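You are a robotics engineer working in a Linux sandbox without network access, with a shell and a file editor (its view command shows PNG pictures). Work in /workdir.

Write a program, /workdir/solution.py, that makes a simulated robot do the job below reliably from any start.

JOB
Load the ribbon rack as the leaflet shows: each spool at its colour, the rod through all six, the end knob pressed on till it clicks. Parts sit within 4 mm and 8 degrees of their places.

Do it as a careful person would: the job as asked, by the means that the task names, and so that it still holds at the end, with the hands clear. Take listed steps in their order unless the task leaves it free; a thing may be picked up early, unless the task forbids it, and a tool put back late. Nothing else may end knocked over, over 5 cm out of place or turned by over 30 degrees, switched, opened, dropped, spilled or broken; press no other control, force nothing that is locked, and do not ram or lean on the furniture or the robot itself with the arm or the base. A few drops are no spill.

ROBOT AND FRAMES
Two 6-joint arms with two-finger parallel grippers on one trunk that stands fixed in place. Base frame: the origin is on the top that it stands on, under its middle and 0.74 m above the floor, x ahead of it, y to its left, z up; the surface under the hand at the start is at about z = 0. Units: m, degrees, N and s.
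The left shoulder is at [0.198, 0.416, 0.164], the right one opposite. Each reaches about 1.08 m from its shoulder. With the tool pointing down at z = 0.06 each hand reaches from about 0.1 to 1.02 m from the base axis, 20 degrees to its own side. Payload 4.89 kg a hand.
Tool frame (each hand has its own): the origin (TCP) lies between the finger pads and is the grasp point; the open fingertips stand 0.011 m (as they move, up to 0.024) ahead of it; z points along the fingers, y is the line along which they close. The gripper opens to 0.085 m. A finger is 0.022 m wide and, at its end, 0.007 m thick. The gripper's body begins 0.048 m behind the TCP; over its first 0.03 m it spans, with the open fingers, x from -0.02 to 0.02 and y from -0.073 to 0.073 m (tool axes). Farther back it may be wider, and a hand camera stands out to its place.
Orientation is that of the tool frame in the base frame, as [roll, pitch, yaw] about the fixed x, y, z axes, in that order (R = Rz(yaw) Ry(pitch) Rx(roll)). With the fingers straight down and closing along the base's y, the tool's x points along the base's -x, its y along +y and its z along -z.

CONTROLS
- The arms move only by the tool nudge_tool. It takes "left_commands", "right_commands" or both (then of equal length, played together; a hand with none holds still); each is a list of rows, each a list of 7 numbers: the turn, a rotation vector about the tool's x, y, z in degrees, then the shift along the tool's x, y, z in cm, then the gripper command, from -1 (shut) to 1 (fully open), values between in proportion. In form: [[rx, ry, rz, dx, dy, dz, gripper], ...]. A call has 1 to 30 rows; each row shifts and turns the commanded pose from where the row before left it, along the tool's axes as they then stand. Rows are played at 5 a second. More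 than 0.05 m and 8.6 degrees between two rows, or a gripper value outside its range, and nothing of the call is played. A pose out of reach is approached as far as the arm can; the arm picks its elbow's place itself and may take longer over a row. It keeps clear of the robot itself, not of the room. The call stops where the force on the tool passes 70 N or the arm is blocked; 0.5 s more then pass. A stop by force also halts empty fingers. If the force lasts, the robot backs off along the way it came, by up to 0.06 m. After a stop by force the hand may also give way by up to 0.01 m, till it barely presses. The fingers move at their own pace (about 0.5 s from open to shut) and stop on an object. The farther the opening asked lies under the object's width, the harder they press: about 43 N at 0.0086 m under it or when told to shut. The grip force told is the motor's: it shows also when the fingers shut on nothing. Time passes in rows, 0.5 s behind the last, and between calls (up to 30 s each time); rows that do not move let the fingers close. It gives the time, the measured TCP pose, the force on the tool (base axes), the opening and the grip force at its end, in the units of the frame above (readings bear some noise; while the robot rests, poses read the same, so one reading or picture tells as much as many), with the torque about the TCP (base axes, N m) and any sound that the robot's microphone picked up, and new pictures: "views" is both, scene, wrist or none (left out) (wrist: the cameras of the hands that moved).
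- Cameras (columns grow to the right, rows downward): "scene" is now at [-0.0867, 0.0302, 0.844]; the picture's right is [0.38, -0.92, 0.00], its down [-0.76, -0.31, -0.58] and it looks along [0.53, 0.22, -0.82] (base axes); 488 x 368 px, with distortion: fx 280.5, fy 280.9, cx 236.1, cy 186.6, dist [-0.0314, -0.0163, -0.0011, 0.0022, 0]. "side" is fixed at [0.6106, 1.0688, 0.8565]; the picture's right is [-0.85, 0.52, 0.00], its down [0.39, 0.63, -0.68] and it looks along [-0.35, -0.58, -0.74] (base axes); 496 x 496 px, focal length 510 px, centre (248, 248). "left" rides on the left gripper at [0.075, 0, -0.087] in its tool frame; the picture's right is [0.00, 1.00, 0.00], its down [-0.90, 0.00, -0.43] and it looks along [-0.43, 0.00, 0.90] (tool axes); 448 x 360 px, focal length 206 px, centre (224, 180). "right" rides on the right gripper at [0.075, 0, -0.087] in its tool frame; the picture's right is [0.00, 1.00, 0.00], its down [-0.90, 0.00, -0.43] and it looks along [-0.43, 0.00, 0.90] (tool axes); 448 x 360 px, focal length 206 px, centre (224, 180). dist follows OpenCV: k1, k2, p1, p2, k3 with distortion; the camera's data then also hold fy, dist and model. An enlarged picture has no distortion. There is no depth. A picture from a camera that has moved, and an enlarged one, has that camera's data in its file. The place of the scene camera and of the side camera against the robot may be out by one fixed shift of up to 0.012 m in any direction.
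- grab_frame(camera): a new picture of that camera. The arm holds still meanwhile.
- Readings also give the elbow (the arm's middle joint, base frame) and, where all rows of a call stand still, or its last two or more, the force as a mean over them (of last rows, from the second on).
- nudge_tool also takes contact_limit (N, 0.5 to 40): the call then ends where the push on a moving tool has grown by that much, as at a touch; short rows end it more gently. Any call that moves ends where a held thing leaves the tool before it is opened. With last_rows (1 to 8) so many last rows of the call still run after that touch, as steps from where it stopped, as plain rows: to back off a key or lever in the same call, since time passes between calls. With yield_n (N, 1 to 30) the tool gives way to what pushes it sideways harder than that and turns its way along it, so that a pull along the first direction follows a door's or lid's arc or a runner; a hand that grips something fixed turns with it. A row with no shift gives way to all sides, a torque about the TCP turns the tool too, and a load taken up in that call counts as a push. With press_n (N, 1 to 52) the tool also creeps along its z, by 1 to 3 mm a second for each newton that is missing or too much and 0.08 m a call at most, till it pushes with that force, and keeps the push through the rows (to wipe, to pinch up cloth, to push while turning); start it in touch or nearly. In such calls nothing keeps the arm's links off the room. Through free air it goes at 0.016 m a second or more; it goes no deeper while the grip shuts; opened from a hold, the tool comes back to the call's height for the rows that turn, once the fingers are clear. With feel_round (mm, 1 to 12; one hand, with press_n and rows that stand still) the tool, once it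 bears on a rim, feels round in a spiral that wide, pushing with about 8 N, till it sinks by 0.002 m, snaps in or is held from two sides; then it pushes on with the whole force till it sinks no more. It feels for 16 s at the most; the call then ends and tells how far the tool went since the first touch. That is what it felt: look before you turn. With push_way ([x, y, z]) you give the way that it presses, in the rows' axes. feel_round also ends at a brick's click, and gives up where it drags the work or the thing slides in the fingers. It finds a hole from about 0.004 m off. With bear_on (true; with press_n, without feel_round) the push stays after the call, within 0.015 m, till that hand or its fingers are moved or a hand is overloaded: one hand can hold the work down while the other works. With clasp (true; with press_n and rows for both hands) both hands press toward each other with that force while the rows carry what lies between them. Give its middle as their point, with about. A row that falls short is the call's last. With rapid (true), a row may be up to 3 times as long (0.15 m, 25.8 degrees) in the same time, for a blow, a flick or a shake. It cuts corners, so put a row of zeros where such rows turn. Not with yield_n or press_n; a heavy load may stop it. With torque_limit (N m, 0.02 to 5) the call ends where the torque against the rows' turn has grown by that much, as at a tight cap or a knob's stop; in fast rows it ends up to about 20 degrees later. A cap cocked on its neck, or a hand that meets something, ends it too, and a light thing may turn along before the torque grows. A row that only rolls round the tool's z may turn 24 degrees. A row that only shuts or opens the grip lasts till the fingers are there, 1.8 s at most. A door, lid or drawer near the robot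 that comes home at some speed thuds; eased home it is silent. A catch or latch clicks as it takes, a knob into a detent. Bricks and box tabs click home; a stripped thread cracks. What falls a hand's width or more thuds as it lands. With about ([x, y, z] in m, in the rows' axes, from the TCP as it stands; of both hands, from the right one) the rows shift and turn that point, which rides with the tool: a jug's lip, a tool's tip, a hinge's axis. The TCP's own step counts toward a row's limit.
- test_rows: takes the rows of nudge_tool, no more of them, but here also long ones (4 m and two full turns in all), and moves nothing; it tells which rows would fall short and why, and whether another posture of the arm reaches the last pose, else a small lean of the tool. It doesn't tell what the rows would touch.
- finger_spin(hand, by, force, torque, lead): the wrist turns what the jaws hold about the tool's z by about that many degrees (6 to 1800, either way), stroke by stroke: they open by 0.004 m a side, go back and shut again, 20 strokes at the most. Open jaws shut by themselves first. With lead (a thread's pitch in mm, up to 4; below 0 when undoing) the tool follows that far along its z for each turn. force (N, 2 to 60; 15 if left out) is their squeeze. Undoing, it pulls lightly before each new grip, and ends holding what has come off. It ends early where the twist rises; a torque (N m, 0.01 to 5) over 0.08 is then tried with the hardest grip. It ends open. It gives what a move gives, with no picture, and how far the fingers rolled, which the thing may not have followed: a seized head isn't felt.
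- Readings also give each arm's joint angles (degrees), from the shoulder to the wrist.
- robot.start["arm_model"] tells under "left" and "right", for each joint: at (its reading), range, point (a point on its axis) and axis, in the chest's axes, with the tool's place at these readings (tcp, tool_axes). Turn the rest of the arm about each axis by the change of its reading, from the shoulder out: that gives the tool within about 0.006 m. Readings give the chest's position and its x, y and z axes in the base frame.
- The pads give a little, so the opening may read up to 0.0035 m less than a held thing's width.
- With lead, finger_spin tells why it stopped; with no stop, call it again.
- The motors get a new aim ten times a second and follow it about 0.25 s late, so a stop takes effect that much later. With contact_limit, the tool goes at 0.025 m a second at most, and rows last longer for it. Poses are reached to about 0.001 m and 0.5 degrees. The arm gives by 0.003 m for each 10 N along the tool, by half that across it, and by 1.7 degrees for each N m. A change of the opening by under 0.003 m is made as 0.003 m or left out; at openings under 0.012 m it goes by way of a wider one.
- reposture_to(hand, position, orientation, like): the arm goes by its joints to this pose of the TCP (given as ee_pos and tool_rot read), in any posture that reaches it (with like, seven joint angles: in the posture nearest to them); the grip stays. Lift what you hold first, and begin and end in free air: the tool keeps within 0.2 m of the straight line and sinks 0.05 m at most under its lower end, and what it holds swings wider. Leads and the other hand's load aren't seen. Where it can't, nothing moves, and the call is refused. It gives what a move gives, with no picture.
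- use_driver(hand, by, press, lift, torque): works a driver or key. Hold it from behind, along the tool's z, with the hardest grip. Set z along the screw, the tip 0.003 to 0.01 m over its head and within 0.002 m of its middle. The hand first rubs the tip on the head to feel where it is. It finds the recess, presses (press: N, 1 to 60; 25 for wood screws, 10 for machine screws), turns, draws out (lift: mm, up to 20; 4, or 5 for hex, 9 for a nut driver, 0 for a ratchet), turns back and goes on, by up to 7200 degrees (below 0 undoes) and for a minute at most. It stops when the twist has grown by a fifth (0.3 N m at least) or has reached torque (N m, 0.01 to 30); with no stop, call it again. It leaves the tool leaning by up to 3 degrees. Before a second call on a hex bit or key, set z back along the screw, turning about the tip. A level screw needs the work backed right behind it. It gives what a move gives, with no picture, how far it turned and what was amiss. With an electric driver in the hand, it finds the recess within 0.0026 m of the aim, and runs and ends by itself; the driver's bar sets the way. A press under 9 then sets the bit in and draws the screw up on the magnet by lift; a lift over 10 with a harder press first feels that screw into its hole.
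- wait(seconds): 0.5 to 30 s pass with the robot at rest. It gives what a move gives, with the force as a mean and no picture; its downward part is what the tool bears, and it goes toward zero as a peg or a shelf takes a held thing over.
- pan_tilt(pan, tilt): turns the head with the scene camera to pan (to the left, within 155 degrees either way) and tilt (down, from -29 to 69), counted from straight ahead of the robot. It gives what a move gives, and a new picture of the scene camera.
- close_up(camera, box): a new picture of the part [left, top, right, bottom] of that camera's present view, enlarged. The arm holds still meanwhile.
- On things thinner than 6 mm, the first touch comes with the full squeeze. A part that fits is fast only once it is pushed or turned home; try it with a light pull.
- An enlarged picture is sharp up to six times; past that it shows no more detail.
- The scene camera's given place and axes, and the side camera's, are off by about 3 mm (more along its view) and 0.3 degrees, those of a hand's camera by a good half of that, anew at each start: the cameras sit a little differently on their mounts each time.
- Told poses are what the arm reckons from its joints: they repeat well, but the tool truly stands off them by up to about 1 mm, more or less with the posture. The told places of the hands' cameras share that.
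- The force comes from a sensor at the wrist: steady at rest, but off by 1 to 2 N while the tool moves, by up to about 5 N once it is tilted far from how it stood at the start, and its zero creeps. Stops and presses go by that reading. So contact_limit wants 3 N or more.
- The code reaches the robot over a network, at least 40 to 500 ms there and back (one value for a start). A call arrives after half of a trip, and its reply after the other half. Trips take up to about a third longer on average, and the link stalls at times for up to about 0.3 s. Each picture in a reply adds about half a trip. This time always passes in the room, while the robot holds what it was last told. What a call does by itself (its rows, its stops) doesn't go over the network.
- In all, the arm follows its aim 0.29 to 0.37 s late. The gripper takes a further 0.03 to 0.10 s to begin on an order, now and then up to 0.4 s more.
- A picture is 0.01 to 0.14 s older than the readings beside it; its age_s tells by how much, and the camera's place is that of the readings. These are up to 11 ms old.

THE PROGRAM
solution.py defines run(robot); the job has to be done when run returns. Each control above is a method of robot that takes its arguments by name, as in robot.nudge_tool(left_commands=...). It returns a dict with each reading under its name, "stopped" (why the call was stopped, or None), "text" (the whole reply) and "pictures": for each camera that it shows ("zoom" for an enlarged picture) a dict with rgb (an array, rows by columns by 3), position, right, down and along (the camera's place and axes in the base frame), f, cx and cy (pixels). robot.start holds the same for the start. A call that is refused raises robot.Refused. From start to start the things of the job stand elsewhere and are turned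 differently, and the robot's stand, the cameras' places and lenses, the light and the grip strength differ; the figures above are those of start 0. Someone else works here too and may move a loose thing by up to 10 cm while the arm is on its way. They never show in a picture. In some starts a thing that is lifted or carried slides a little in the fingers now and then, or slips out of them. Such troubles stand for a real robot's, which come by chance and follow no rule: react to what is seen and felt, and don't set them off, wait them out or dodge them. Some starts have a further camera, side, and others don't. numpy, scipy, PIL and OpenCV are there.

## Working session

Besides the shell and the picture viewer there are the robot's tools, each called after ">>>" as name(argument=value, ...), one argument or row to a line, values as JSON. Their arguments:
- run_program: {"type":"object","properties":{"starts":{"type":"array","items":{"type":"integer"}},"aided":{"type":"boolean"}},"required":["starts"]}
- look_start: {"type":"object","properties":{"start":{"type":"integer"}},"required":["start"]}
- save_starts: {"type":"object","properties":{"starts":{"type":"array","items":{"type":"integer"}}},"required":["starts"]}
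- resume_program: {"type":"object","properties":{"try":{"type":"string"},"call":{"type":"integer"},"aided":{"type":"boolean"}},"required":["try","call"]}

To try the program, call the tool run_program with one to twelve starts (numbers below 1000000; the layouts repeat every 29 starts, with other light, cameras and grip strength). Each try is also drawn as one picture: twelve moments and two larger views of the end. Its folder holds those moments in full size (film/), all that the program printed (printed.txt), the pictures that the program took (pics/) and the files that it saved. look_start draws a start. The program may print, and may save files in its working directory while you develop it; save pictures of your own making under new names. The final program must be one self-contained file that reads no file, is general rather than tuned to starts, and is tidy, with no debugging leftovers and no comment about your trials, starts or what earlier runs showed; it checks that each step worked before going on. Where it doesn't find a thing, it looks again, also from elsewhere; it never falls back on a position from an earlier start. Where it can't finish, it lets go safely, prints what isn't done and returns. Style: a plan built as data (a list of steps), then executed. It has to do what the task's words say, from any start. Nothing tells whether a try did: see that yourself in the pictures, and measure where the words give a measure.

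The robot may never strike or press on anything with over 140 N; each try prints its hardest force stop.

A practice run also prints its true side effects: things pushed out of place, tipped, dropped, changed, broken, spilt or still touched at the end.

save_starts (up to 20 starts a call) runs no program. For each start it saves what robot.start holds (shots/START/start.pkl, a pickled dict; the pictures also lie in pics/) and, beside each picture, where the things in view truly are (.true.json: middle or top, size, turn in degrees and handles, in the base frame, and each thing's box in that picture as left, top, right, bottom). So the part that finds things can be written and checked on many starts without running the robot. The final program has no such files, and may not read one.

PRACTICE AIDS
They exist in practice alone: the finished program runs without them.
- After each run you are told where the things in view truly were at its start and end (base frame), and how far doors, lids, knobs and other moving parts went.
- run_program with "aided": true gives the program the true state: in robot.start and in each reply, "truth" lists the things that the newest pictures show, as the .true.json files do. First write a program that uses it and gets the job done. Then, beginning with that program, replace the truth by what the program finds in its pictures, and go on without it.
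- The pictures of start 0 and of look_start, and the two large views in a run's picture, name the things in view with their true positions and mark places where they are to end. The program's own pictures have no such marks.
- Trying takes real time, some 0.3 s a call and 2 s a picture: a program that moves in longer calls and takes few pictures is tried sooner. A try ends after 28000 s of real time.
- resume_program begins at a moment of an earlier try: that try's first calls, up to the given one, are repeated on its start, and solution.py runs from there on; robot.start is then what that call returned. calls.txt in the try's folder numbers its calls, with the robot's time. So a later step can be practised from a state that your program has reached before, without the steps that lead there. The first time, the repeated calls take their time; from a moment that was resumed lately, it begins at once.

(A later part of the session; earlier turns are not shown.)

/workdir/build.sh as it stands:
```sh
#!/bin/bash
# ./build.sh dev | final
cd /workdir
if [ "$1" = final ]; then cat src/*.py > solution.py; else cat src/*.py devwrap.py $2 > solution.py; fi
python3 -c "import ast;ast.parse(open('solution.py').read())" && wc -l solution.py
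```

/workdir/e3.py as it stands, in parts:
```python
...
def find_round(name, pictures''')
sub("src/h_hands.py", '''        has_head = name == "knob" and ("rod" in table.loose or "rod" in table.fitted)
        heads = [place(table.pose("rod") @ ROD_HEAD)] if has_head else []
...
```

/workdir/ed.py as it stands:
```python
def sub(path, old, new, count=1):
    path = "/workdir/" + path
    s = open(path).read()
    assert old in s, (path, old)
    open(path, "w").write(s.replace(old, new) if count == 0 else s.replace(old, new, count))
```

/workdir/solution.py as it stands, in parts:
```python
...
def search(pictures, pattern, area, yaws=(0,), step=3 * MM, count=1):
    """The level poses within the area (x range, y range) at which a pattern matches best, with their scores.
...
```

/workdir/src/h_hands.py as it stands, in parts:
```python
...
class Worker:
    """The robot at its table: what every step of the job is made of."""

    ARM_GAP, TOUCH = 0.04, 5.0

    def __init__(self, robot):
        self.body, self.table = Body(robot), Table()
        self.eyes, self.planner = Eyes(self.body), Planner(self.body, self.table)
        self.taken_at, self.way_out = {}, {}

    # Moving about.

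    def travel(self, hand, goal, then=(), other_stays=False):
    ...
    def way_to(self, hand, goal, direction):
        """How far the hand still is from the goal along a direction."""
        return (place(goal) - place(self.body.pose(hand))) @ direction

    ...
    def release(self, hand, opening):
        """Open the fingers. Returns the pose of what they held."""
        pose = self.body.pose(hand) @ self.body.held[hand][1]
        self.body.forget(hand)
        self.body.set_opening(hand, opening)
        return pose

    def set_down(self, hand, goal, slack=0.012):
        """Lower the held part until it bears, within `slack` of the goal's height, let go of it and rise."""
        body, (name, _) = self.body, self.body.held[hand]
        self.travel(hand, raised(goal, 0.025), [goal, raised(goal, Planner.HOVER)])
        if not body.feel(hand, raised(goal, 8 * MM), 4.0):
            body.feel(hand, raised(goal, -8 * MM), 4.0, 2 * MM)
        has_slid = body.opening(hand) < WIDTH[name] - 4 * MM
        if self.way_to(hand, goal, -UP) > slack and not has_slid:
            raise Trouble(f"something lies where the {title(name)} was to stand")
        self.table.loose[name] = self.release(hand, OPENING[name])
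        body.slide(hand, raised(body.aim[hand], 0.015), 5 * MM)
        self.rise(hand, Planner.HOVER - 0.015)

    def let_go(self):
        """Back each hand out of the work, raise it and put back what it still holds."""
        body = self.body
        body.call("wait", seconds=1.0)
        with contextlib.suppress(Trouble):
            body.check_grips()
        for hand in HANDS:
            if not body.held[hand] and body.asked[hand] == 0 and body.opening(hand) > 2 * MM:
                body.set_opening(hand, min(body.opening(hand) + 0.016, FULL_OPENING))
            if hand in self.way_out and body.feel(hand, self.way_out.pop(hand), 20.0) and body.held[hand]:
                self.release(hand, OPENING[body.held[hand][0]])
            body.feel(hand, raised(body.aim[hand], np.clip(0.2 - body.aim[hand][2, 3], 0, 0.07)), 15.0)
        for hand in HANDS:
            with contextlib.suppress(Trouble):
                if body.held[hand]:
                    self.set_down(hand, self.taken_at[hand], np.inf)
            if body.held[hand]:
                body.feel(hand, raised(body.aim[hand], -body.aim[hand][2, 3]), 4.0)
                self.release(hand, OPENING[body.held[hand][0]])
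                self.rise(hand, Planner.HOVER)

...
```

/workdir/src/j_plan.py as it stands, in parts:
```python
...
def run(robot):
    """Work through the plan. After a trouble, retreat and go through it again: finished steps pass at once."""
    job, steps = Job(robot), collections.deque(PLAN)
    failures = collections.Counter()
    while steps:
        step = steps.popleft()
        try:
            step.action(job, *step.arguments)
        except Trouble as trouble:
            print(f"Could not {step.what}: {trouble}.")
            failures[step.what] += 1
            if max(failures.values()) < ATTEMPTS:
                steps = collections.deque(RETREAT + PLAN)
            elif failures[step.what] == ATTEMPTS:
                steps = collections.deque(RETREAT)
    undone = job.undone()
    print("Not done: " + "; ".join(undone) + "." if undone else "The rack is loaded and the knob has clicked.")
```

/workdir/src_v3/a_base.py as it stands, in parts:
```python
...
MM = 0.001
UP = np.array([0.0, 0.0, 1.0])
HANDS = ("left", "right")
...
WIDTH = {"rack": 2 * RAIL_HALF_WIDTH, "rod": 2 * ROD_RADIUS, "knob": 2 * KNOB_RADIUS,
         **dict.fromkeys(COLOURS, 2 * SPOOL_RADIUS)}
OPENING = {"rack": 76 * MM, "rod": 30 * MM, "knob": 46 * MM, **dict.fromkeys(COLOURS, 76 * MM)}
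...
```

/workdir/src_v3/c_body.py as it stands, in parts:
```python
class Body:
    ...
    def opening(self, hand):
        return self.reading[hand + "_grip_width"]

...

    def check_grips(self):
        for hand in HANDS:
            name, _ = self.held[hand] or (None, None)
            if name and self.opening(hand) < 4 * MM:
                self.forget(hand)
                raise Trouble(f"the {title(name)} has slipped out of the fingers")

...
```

```bash
cd /workdir && cat > /tmp/e1.py <<'EOF'
from ed import sub
sub('src/c_body.py', '''    def check_grips(self):
''', '''    def has_slid(self, hand):
        """Whether the fingers have come to hold their part by its very edge."""
        return bool(self.held[hand]) and self.opening(hand) < WIDTH[self.held[hand][0]] - 4 * MM

    def check_grips(self):
''')
sub('src/h_hands.py', '''        has_slid = body.opening(hand) < WIDTH[name] - 4 * MM
        if self.way_to(hand, goal, -UP) > slack and not has_slid:
''', '''        if self.way_to(hand, goal, -UP) > slack and not body.has_slid(hand):
''')
sub('src/h_hands.py', '''        for hand in HANDS:
            if not body.held[hand] and body.asked[hand] == 0 and body.opening(hand) > 2 * MM:
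''', '''        for hand in HANDS:
            if body.has_slid(hand) and body.aim[hand][2, 3] < self.LOW:
                self.release(hand, OPENING[body.held[hand][0]])
            if not body.held[hand] and body.asked[hand] == 0 and body.opening(hand) > 2 * MM:
''')
sub('src/h_hands.py', '''    ARM_GAP, TOUCH = 0.04, 5.0
''', '''    ARM_GAP, LOW, TOUCH = 0.04, 0.105, 5.0
''')
sub('src/j_plan.py', '''        except Trouble as trouble:
''', '''        except (Trouble, ValueError, cv2.error) as trouble:
''')
EOF
PYTHONPATH=. python3 /tmp/e1.py; cat src/b_arm.py src/d_vision.py src/e_finders.py
```

```text
# ---------------------------------------------------------------- the arms

def fingertip(opening):
    """How far the fingertips stand ahead of the TCP at this opening."""
    return math.sqrt(0.0575 ** 2 - (opening / 2 - 0.0055) ** 2) - 0.033


def finger_balls(opening):
    """Points on both fingers and their links, in the tool frame."""
    tip, inner = fingertip(opening), opening / 2
    pad = [(inner + out, tip - back) for back, thick in ((0, 7 * MM), (0.009, 8 * MM), (0.018, 0.01), (0.028, 0.013))
           for out in (0, thick)]
    links = [(inner + out, tip - back) for out, back in ((0, 0.038), (0.015, 0.036), (0.03, 0.042), (0.031, 0.054))]
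    knuckle = max(inner + 0.031, 0.064)
    links += [(links[-1][0] + (knuckle - links[-1][0]) * s, links[-1][1] + (-0.1 - links[-1][1]) * s)
              for s in (0.25, 0.5, 0.75, 1)]
    points = [(x, side * y, z) for outline, half in ((pad, FINGER_HALF), (links, 0.015))
              for y, z in outline for x in (-half, 0, half) for side in (-1, 1)]
    return as_balls(points)


PALM_BALLS = np.vstack([
    as_balls([(x, y, -0.05) for x in (-0.018, 0, 0.018) for y in (-0.03, -0.015, 0, 0.015, 0.03)], 3 * MM),
    as_balls(circle(0.031, -0.087, 12), 0.01),
    [(0, 0, -0.115, 0.043), (0.08, 0, -0.098, 0.024), (0.055, 0, -0.11, 0.015), (-0.042, 0, -0.098, 0.028)]])


class Arm:
    """The kinematics and the body of one arm; the left arm is the mirror image of the right one."""

    UPPER, FORE, OFFSET, WRIST, TOOL = 0.425, 0.392, 0.134, 0.1, 0.242
    LOW = np.array([-160, -85, 20, -55, 22, -170])
    HIGH = np.array([160, 100, 161, 262, 158, 170])

    def __init__(self, hand, start):
        self.mirror = np.array([1.0, -1.0 if hand == "left" else 1.0, 1.0])
        self.base = np.array(start["arm_model"][hand]["point"][0]) + start["chest position"]
        self.column = as_balls([self.base - UP * drop for drop in (-0.01, 0.04, 0.09, 0.14)], 0.072)

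    def joints(self, poses):
        """The joint angles that reach the poses; not a number where one is out of reach."""
        x, z = poses[..., :3, 0] * self.mirror, axis(poses) * self.mirror
        wrist = (place(poses) - self.base) * self.mirror - self.TOOL * z
        with np.errstate(invalid="ignore"):
            pan = (np.arctan2(wrist[..., 1], wrist[..., 0])
                   - np.arcsin(self.OFFSET / np.hypot(wrist[..., 0], wrist[..., 1])))
            ahead, aside = self._headings(pan)
            pitch = np.arctan2(-z[..., 2], (z * ahead).sum(-1))
            out = (wrist * ahead).sum(-1) - self.WRIST * np.sin(pitch)
            high = wrist[..., 2] - self.WRIST * np.cos(pitch)
            elbow = np.arccos((out ** 2 + high ** 2 - self.UPPER ** 2 - self.FORE ** 2) / (2 * self.UPPER * self.FORE))
        lift = np.arctan2(out, high) - np.arctan2(self.FORE * np.sin(elbow), self.UPPER + self.FORE * np.cos(elbow))
        back = -self._pointing(ahead, pitch)
        roll = np.arctan2((x * np.cross(z, back)).sum(-1), (x * back).sum(-1))
        swing = np.arccos(np.clip((z * aside).sum(-1), -1, 1))
        return np.degrees(np.stack([pan, lift, elbow, lift + elbow + np.pi / 2 - pitch, swing, roll], -1))

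    def slack(self, joints):
        """How many degrees the joints stay inside their ranges."""
        return np.nan_to_num(np.minimum(joints - self.LOW, self.HIGH - joints).min(-1), nan=-1.0)

    def poses(self, joints):
        _, _, _, link, wrist, z = self._chain(joints)
        roll = np.radians(joints[..., 5:])
        x = (-link * np.cos(roll) - np.cross(z, link) * np.sin(roll)) * self.mirror
        poses = np.tile(np.eye(4), joints.shape[:-1] + (1, 1))
        poses[..., :3, 3] = (wrist + self.TOOL * z) * self.mirror + self.base
        z = z * self.mirror
        poses[..., :3, :3] = np.stack([x, np.cross(z, x), z], -1)
        return poses

    def balls(self, joints):
        """Balls that enclose the upper arm, the forearm and the wrist."""
        aside, elbow, end, link, wrist, z = self._chain(joints)
        bend = end + self.OFFSET * aside

        def along(*rods):
            parts = [as_balls((a + (b - a) * s) * self.mirror + self.base, radius)
                     for a, b, radius, count in rods for s in np.linspace(0, 1, count)]
            return np.stack(parts, -2)

        return (along((0.06 * aside, 0.155 * aside, 0.064, 3), (0.138 * aside, elbow + 0.138 * aside, 0.058, 9)),
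                along((elbow, elbow + 0.15 * aside, 0.062, 3), (elbow, end, 0.048, 9)),
                along((end, bend, 0.047, 4), (bend - 0.015 * link, wrist, 0.047, 3),
                      (wrist - 0.015 * z, wrist + 0.1 * z, 0.046, 4)))

    def _chain(self, joints):
        pan, lift, elbow, bend, swing, _ = np.moveaxis(np.radians(joints), -1, 0)
        ahead, aside = self._headings(pan)
        pitch = lift + elbow + np.pi / 2 - bend
        middle = self.UPPER * self._pointing(ahead, lift)
        end = middle + self.FORE * self._pointing(ahead, lift + elbow)
        link = self._pointing(ahead, pitch)
        z = np.sin(swing)[..., None] * self._pointing(ahead, pitch + np.pi / 2) + np.cos(swing)[..., None] * aside
        return aside, middle, end, link, end + self.OFFSET * aside + self.WRIST * link, z

    @staticmethod
    def _headings(pan):
        cos, sin, zero = np.cos(pan), np.sin(pan), np.zeros_like(pan)
        return np.stack([cos, sin, zero], -1), np.stack([-sin, cos, zero], -1)

    @staticmethod
    def _pointing(ahead, from_upright):
        return np.sin(from_upright)[..., None] * ahead + np.cos(from_upright)[..., None] * UP


# ---------------------------------------------------------------- pictures

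def ramp(values, low, high):
    return np.clip((values - low) / (high - low), 0, 1)


class Picture:
    """A hand camera's picture, with its greys made neutral."""

    def __init__(self, shot, mount):
        self.pose = frame(shot["position"], shot["along"], shot["right"]) @ mount
        self.focal, self.centre = shot["f"], np.array([shot["cx"], shot["cy"]]) - 0.5
        rgb = cv2.GaussianBlur(np.asarray(shot["rgb"], np.float32), (0, 0), 0.7)
        pixels = rgb[::4, ::4].reshape(-1, 3)
        greys = pixels[(np.ptp(pixels, axis=1) < 0.2 * pixels.max(1)) & (pixels.min(1) > 60) & (pixels.max(1) < 240)]
        self.rgb = rgb / (np.median(greys, 0) if len(greys) > 200 else np.float32(128))
        self._fields = {}

    def field(self, tint):
        """How well each pixel matches the tint, from 0 to 1."""
        if tint not in self._fields:
            hue, saturation, value = cv2.split(cv2.cvtColor(self.rgb, cv2.COLOR_RGB2HSV))
            (first, last), (palest, deepest), (darkest, lightest) = TINTS[tint]
            off = np.abs((hue - (first + last) / 2 + 180) % 360 - 180) - (last - first) / 2
            self._fields[tint] = (ramp(off, 2, -2) * ramp(saturation, palest - 0.05, palest + 0.05)
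                                  * ramp(saturation, deepest + 0.05, deepest - 0.05)
                                  * ramp(value, 0.8 * darkest, 1.2 * darkest)
                                  * ramp(value, 1.1 * lightest, 0.9 * lightest))
        return self._fields[tint]

    def against_wood(self, point):
        """A copy in which the wood's brightness is 1, and which is dark from the point's row down."""
        picture = copy.copy(self)
        picture.rgb, picture._fields = self.rgb.copy(), {}
        picture.rgb /= np.average(self.rgb.max(-1), weights=self.field("wood") + 1e-6)
        picture.rgb[max(0, int(self.project(point)[1])):] = 0.2
        return picture

    def local(self, points):
        return (points - place(self.pose)) @ self.pose[:3, :3]

    def project(self, points):
        local = self.local(points)
        return self.centre + self.focal * local[..., :2] / np.maximum(local[..., 2:], MM)

    def shows(self, pixels, margin=0):
        return ((pixels > margin) & (pixels < np.array(self.rgb.shape[1::-1]) - 1 - margin)).all(-1)

    @staticmethod
    def sample(image, pixels):
        return cv2.remap(image, pixels.astype(np.float32), None, cv2.INTER_LINEAR)

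    def outline(self, cloud, spacing=4):
        """Points along the outline of a convex cloud, with their pixels and outward normals."""
        pixels = self.project(cloud)
        corners = cv2.convexHull(pixels.astype(np.float32), returnPoints=False)[:, 0]
        corners = np.append(corners, corners[0])
        sides = np.diff(pixels[corners], axis=0)
        walked = np.append(0, np.cumsum(np.linalg.norm(sides, axis=1)))
        count = int(np.clip(walked[-1] / spacing, 16, 160))
        stops = (np.arange(count) + 0.5) / count * walked[-1]
        side = np.searchsorted(walked, stops) - 1
        share = ((stops - walked[side]) / np.diff(walked)[side])[:, None]
        points = cloud[corners[side]] * (1 - share) + cloud[corners[side + 1]] * share
        return points, self.project(points), unit(sides[side, ::-1] * [1, -1])

    def edges(self, tint, sign, pixels, normals, reach):
        """How far along each normal the tint ends (begins, with sign -1), and how clearly."""
        width = max(2, round(reach / 2))
        steps = np.arange(-reach - width, reach + width + 1, 0.5)
        lines = pixels[:, None] + steps[:, None] * normals[:, None]
        sums = np.cumsum(self.sample(self.field(tint), lines), 1)
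        span = 2 * width
        drop = sign * (2 * sums[:, span:-span - 1] - sums[:, :-2 * span - 1] - sums[:, 2 * span:-1]) / span
        where = steps[span:-span - 1] + 0.25
        best = np.argmax(drop - 0.15 * np.abs(where) / reach, 1)
        clarity = np.clip(drop[np.arange(len(best)), best], 0, 1)
        colours = self.sample(self.rgb, lines)
        slope = (np.diff(colours, axis=1) ** 2).sum(-1)[:, span:-span]
        slope = slope * (np.abs(where - where[best, None]) <= 2.5) + 1e-9
        return (slope * where).sum(1) / slope.sum(1), clarity


def fit(pictures, shapes, guess, freedom, reach=8 * MM, axes=np.eye(3), mount_freedom=(0,) * 6):
    """Move a part until its outlines lie on the edges in the pictures.

    `shapes` gives the part's outlines as (tint, sign, convex cloud) for a camera at a point of its frame.
    `freedom` holds the spreads of three shifts and three turns along `axes`; `mount_freedom` those of the
    camera on its mount. Returns the pose, each outline's share that was found and the mount's correction.
    """
    spread = np.concatenate([np.multiply(f, [1, 1, 1] + [math.pi / 180] * 3) for f in (freedom, mount_freedom)])
    state, pose, mount = np.zeros(12), guess, np.eye(4)
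    for wide in (reach, reach, reach / 2, reach / 4, MM, MM):
        rows, misses, weights, found = [], [], [], []
        for picture in map(copy.copy, pictures):
            picture.pose = picture.pose @ mount
            for tint, sign, cloud in shapes(apply(inverse(pose), place(picture.pose))):
                points, pixels, normals = picture.outline(apply(pose, cloud))
                seen = picture.shows(pixels, 3)
                if seen.mean() < 0.25:
                    continue
                local, normals = picture.local(points[seen]), normals[seen]
                scale = picture.focal / local[:, 2].mean()
                miss, clarity = picture.edges(tint, sign, pixels[seen], normals, max(2, round(wide * scale)))
                pull = np.column_stack([normals, -(normals * local[:, :2]).sum(1) / local[:, 2]])
                pull *= picture.focal / local[:, 2:]
                push = pull @ picture.pose[:3, :3].T
                rows.append(np.hstack([push @ axes, np.cross(points[seen] - place(pose), push) @ axes,
                                       -pull, -np.cross(local, pull)]) * spread)
                misses.append(miss)
                weights.append(np.column_stack([clarity ** 2, np.full(len(miss), max(0.6, wide * scale / 3))]))
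                found.append(np.sum(ramp(clarity, 0.1, 0.4) * (np.abs(miss) < max(1.5, 0.8 * MM * scale))) / len(seen))
        if not rows:
            return guess, [0.0], mount
        rows, misses, (trust, tolerance) = np.vstack(rows), np.concatenate(misses), np.vstack(weights).T
        step = np.zeros(12)
        for _ in range(6):
            weight = 0.25 * trust / (1 + ((rows @ step - misses) / tolerance) ** 2)
            step = np.linalg.solve(rows.T * weight @ rows + np.eye(12), rows.T * weight @ misses - state)
        state += step
        move, swing, slip, tip = (state * spread).reshape(4, 3)
        pose = turn(*np.degrees(axes @ swing)) @ guess
        pose[:3, 3] = place(guess) + axes @ move
        mount = shift(*slip) @ turn(*np.degrees(tip))
    return pose, found, mount


def search(pictures, pattern, area, yaws=(0,), step=3 * MM, count=1):
    """The level poses within the area (x range, y range) at which a pattern matches best, with their scores.

    A pattern is a list of (tint, weight, points); the z of its points is their height in the base frame.
    """
    margin = math.ceil(max(np.hypot(*points[:, :2].T).max() for _, _, points in pattern) / step) + 1
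    xs, ys = (low + step * np.arange(-margin, round((high - low) / step) + margin + 1) for low, high in area)
    grid = np.stack(np.meshgrid(xs, ys, indexing="ij"), -1)
    maps = []
    for tint, _, points in pattern:
        plane = np.dstack([grid, np.full(grid.shape[:2], points[0, 2])])
        layers = [picture.sample(picture.field(tint), picture.project(plane)) for picture in pictures]
        maps.append(cv2.blur(np.max(layers, 0), (2, 2)))
    rows, columns = len(xs) - 2 * margin, len(ys) - 2 * margin
    best, best_yaw = np.full((rows, columns), -9.0), np.zeros((rows, columns))
    for yaw in yaws:
        score = np.zeros((rows, columns), np.float32)
        for layer, (_, weight, points) in zip(maps, pattern):
            for i, j, _ in margin + np.round(apply(turn(z=yaw), points) / step).astype(int):
                score += np.float32(weight / len(points)) * layer[i:i + rows, j:j + columns]
        best_yaw[score > best] = yaw
        best = np.maximum(best, score)
    matches = []
    for _ in range(count):
        i, j = np.unravel_index(np.argmax(best), best.shape)
        matches.append((level(xs[i + margin], ys[j + margin], 0, best_yaw[i, j]), best[i, j]))
        cv2.circle(best, (int(j), int(i)), round(0.025 / step), -9.0, -1)
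    return matches


# ---------------------------------------------------------------- finding the parts

def rod_end(length):
    """The cloud of the rod's last stretch, up to its tip."""
    return np.vstack([circle(ROD_RADIUS, -length, 24), circle(ROD_RADIUS, -ROD_CONE, 24), circle(2 * MM, 0, 24)])


def knob_cloud(z=0.0):
    """The cloud of the knob, or of the rod's head, with its middle at z."""
    return np.vstack([circle(radius, z + height) for height, radius in KNOB_PROFILE])


def shapes_of(name, count=None):
    """The outlines, or the first few of them, that a part shows to a camera at a point of its frame."""
    def spool(camera):
        body = np.vstack([circle(SPOOL_RADIUS, z) for z in (-SPOOL_HALF, SPOOL_HALF)])
        face = math.copysign(SPOOL_HALF, camera[2])
        rings = [(name, -1, circle(RING_OUTER, face)), (name, 1, circle(RING_INNER, face))]
        return [(name, 1, body)] + (rings if abs(camera[2]) - SPOOL_HALF > 0.25 * np.linalg.norm(camera) else [])

    def knob(_):
        return [("brown", 1, knob_cloud())]

    def rod(_):
        return [("brown", 1, knob_cloud(-ROD_SHAFT - KNOB_HALF)), ("wood", 1, rod_end(0.024))]

    def rack(_):
        return [(colour, 1, circle(DOT_RADIUS, DOT_Z) + [SLOT_X[colour], DOT_Y, 0]) for colour in COLOURS]

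    shapes = {"knob": knob, "rod": rod, "rack": rack}.get(name, spool)
    return lambda camera: shapes(camera)[:count]


def find_board(pictures):
    """The board's pose on the table, told by its wooden trim, or None."""
    def trim(inset):
        front, side = inset - BOARD_DEPTH / 2, BOARD_WIDTH / 2 - inset
        return np.vstack([line((front, -side, BOARD_TOP), (front, side, BOARD_TOP), 30)]
                         + [line((front, y, BOARD_TOP), (0.05, y, BOARD_TOP), 15) for y in (-side, side)])

    pattern = [("wood", 1, trim(4 * MM)), ("wood", -0.5, trim(0.02)), ("wood", -0.5, trim(-0.012))]
    (pose, score), = search(pictures, pattern, ((0.25, 0.65), (-0.7, 0.7)), np.arange(-12, 12.1, 0.75), 4 * MM)
    return pose if score > 0.3 else None


def find_leaflet(pictures, board):
    """The pose of the middle of the leaflet's front edge, or None."""
    half = LEAFLET_WIDTH / 2
    inside, before = (line((x, -half, BOARD_TOP), (x, half, BOARD_TOP), 40) for x in (6 * MM, -6 * MM))
    beside = np.vstack([line((6 * MM, s * (half + 0.01), BOARD_TOP), (6 * MM, s * (half + 0.06), BOARD_TOP), 5)
                        for s in (-1, 1)])
    x, y, _ = place(board)
    (pose, score), = search(pictures, [("paper", 1, inside), ("paper", -1, before), ("paper", -0.3, beside)],
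                            ((x - 0.1, x + 0.2), (y - 0.15, y + 0.15)), yaw_of(board) + np.arange(-9, 9.1, 1.5))
    return pose if score > 0.15 else None


def find_rack(pictures, area):
    """The rack's pose, told by its six dots, or None."""
    pattern = []
    for colour in COLOURS:
        dot = [SLOT_X[colour], DOT_Y, BOARD_TOP + DOT_Z]
        pattern += [(colour, 1, circle(3 * MM, 0, 3) + dot), (colour, -1, circle(0.014, 0, 4) + dot)]
    (guess, score), = search(pictures, pattern, area, np.arange(-180, 180, 3))
    if score < 2:
        return None
    pose, found, _ = fit(pictures, shapes_of("rack"), raised(guess, BOARD_TOP), (0.01, 0.01, 0, 0, 0, 5), 5 * MM)
    return pose if np.sum(np.greater(found, 0.6)) >= 3 else None


def find_rod(pictures, area):
    """The pose of the rod on its rest, on the board or aslant on something, or None."""
    height = BOARD_TOP + 0.016
    head = [KNOB_HALF - ROD_LENGTH / 2, 0, height]
    shaft = line((0.035 - ROD_LENGTH / 2, 0, height), (ROD_LENGTH / 2 - 0.012, 0, height), 12)
    beside = np.vstack([shaft + [0, s * 0.03, 0] for s in (-1, 1)])
    pattern = [("brown", 1, circle(6 * MM, 0, 6) + head), ("wood", 1, shaft), ("wood", -0.5, beside)]
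    (middle, score), = search(pictures, pattern, area, np.arange(-180, 180, 2))
    if score < 1.1:
        return None
    best, best_score = None, 0.35
    for tip, slope, sink, tip_over in ((REST_AXIS_Z, 0, 2 * MM, 0), (ROD_RADIUS, 1.5, 2 * MM, 0), (0.02, 0, 0.015, 8)):
        guess = middle @ shift(ROD_LENGTH / 2, 0, BOARD_TOP + tip) @ turn(y=90 + slope)
        pose, found, _ = fit(pictures, shapes_of("rod"), guess, (0.01, 0.01, sink, 0, tip_over, 3), axes=middle[:3, :3])
        if np.mean(found) > best_score:
            best, best_score = pose, np.mean(found) + 0.1
    return best


def find_on_axis(name, pictures, poses, rack):
    """The pose of the knob, or of the rod told by its head, among poses along the rack's axis, or None."""
    best, best_score = None, 0.45
    for guess in poses:
        pose, found, _ = fit(pictures, shapes_of(name, 1), guess, (8 * MM, 2 * MM, MM, 0, 0, 0), axes=rack[:3, :3])
        if np.mean(found) > best_score:
            best, best_score = pose, np.mean(found)
    return best


def with_bore_seen(knob, pictures):
    """The pose of a knob that stands on an end, turned bore up if its top shows a dark middle."""
    if abs(axis(knob)[2]) < 0.9:
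        return knob
    top = place(knob) + KNOB_HALF * UP
    middle, ring = (sum(picture.sample(picture.rgb, picture.project(top + circle(radius))[None]).sum()
                        for picture in pictures if picture.shows(picture.project(top)))
                    for radius in (3.5 * MM, 8.5 * MM))
    return knob @ turn(x=180) if (middle < 0.75 * ring) != (axis(knob)[2] > 0) else knob


def find_round(name, pictures, area, floor, taken=(), hint=None):
    """The pose of a spool or of the knob, in line with none of the taken points, or None.

    It is sought on a face and on its side, on what `floor` gives as the height under a point.
    Failing that, it is sought near the hint and then perched on something, at any slant.
    """
    radius, half, tint = (KNOB_RADIUS, KNOB_HALF, "brown") if name == "knob" else (SPOOL_RADIUS, SPOOL_HALF, name)
    height, lean = BOARD_TOP + 1.5 * half, 0 if name == "knob" else 8
    pattern = [(tint, 1, circle(0.65 * radius, height, 12)), (tint, -1, circle(1.7 * radius, height, 12))]
    seeds = [place(seed) for seed, match in search(pictures, pattern, area, count=4) if match > 0.25]

    def resting():
        for x, y, z in seeds:
            under = floor((x, y, z), radius)
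            yield shift(x, y, under + half) @ turn(x=180), (0.02, 0.02, lean * 0.3 * MM, lean, lean, 0)
            for yaw in range(0, 360 if name == "knob" else 180, 45):
                yield level(x, y, under + radius, yaw) @ turn(y=90), (0.02, 0.02, 0, 0, 0, 20)

    def perched():
        if hint is not None:
            yield hint, (0.01, 0.01, 5 * MM, 10, 10, 10)
        slants = [(0, 180)] + list(itertools.product(range(0, 360, 60), (140, 100)))
        for seed, picture, rise in itertools.product(seeds[:2], pictures, (0.01, 0.05)):
            seen = seed + height * UP
            if picture.sample(picture.field(tint), picture.project(seen + circle(0.65 * radius))[None]).mean() > 0.4:
                centre = seen + (place(picture.pose) - seen) * rise / (picture.pose[2, 3] - height)
                yield from ((level(*centre, yaw) @ turn(y=pitch), (0.02, 0.02, 0.02, 25, 25, 25))
                            for yaw, pitch in slants)

    def is_taken(centre):
        return any(np.linalg.norm(np.cross(unit(centre - camera), point - camera)) < 1.2 * radius
                   for point in taken for camera in (place(picture.pose) for picture in pictures))

    best, best_score, enough = None, 0.6, 0.65 if name == "knob" else 0.8
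    for guesses, bonus in ((resting, 0.0), (perched, -0.1)):
        for guess, freedom in guesses() if best_score < enough else ():
            pose, found, _ = fit(pictures, shapes_of(name), guess, freedom, 0.5 * radius)
            score = np.mean(found) + 0.05 * abs(axis(pose)[2]) + bonus
            if score > best_score and not is_taken(place(pose)):
                best, best_score = pose, score
            if best_score > 0.93 + bonus:
                return best
    return best
```

```bash
cd /workdir && ./build.sh final && awk 'length>120{print FILENAME": "FNR": "length}' solution.py; python3 -m pyflakes solution.py 2>&1 | head; python3 - <<'EOF'
import ast,re,collections
s=open('/workdir/solution.py').read()
t=ast.parse(s)
defs=set()
for n in ast.walk(t):
    if isinstance(n,(ast.FunctionDef,ast.ClassDef)): defs.add(n.name)
    if isinstance(n,ast.Name) and isinstance(n.ctx,ast.Store): defs.add(n.id)
    if isinstance(n,ast.Attribute) and isinstance(n.ctx,ast.Store): defs.add(n.attr)
for d in sorted(defs):
    if len(re.findall(r'\b'+re.escape(d)+r'\b',s))<2: print('once:',d)
print([l for l in s.splitlines() if re.search(r'open\(|truth|start \d|trial|print\(',l)])
EOF
grep -n '#' solution.py
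```

```text
1996 solution.py
python3.13: No module named pyflakes
once: run
['            print(f"Could not {step.what}: {trouble}.")', '    print("Not done: " + "; ".join(undone) + "." if undone else "The rack is loaded and the knob has clicked.")']
24:# The ranges of hue, saturation and brightness (the board's grey is 1) of each tint.
32:# The work board and the leaflet that leans on it.
36:# The rack's frame lies on the board under the rod's middle; x runs from red to purple.
42:# Round parts have z as their axis. The knob's z points out of its bore, the rod's out of its tip.
48:# The width at which each part is gripped, and how far the fingers open for it.
53:# The gripper and its camera, in the tool frame.
71:# ---------------------------------------------------------------- geometry
265:# ---------------------------------------------------------------- the arms
387:    # What the robot tells.
428:    # Room.
473:    # Routes through free air.
539:    # Moves.
599:# ---------------------------------------------------------------- pictures
756:# ---------------------------------------------------------------- finding the parts
911:# ---------------------------------------------------------------- what is known of the table
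1045:# ---------------------------------------------------------------- choosing grips and places
1109:    # Views.
1126:    # Spools.
1197:    # The rod and the knob.
1240:    # The rack.
1302:# ---------------------------------------------------------------- moving about, looking, taking and setting down
1331:    # Moving about.
1383:    # Looking.
1468:    # Taking and setting down.
1545:# ---------------------------------------------------------------- the steps of the job
1559:    # Finding things.
1681:    # The rack and the spools.
1755:    # The rod.
1863:    # The knob.
1958:# ---------------------------------------------------------------- the plan
```

```bash
cd /workdir && rm -rf src_v4 && cp -r src src_v4 && cp solution.py solution_v4.py && md5sum solution.py
```

```text
4034be7bd717bde114603c5664d03d62  solution.py
```

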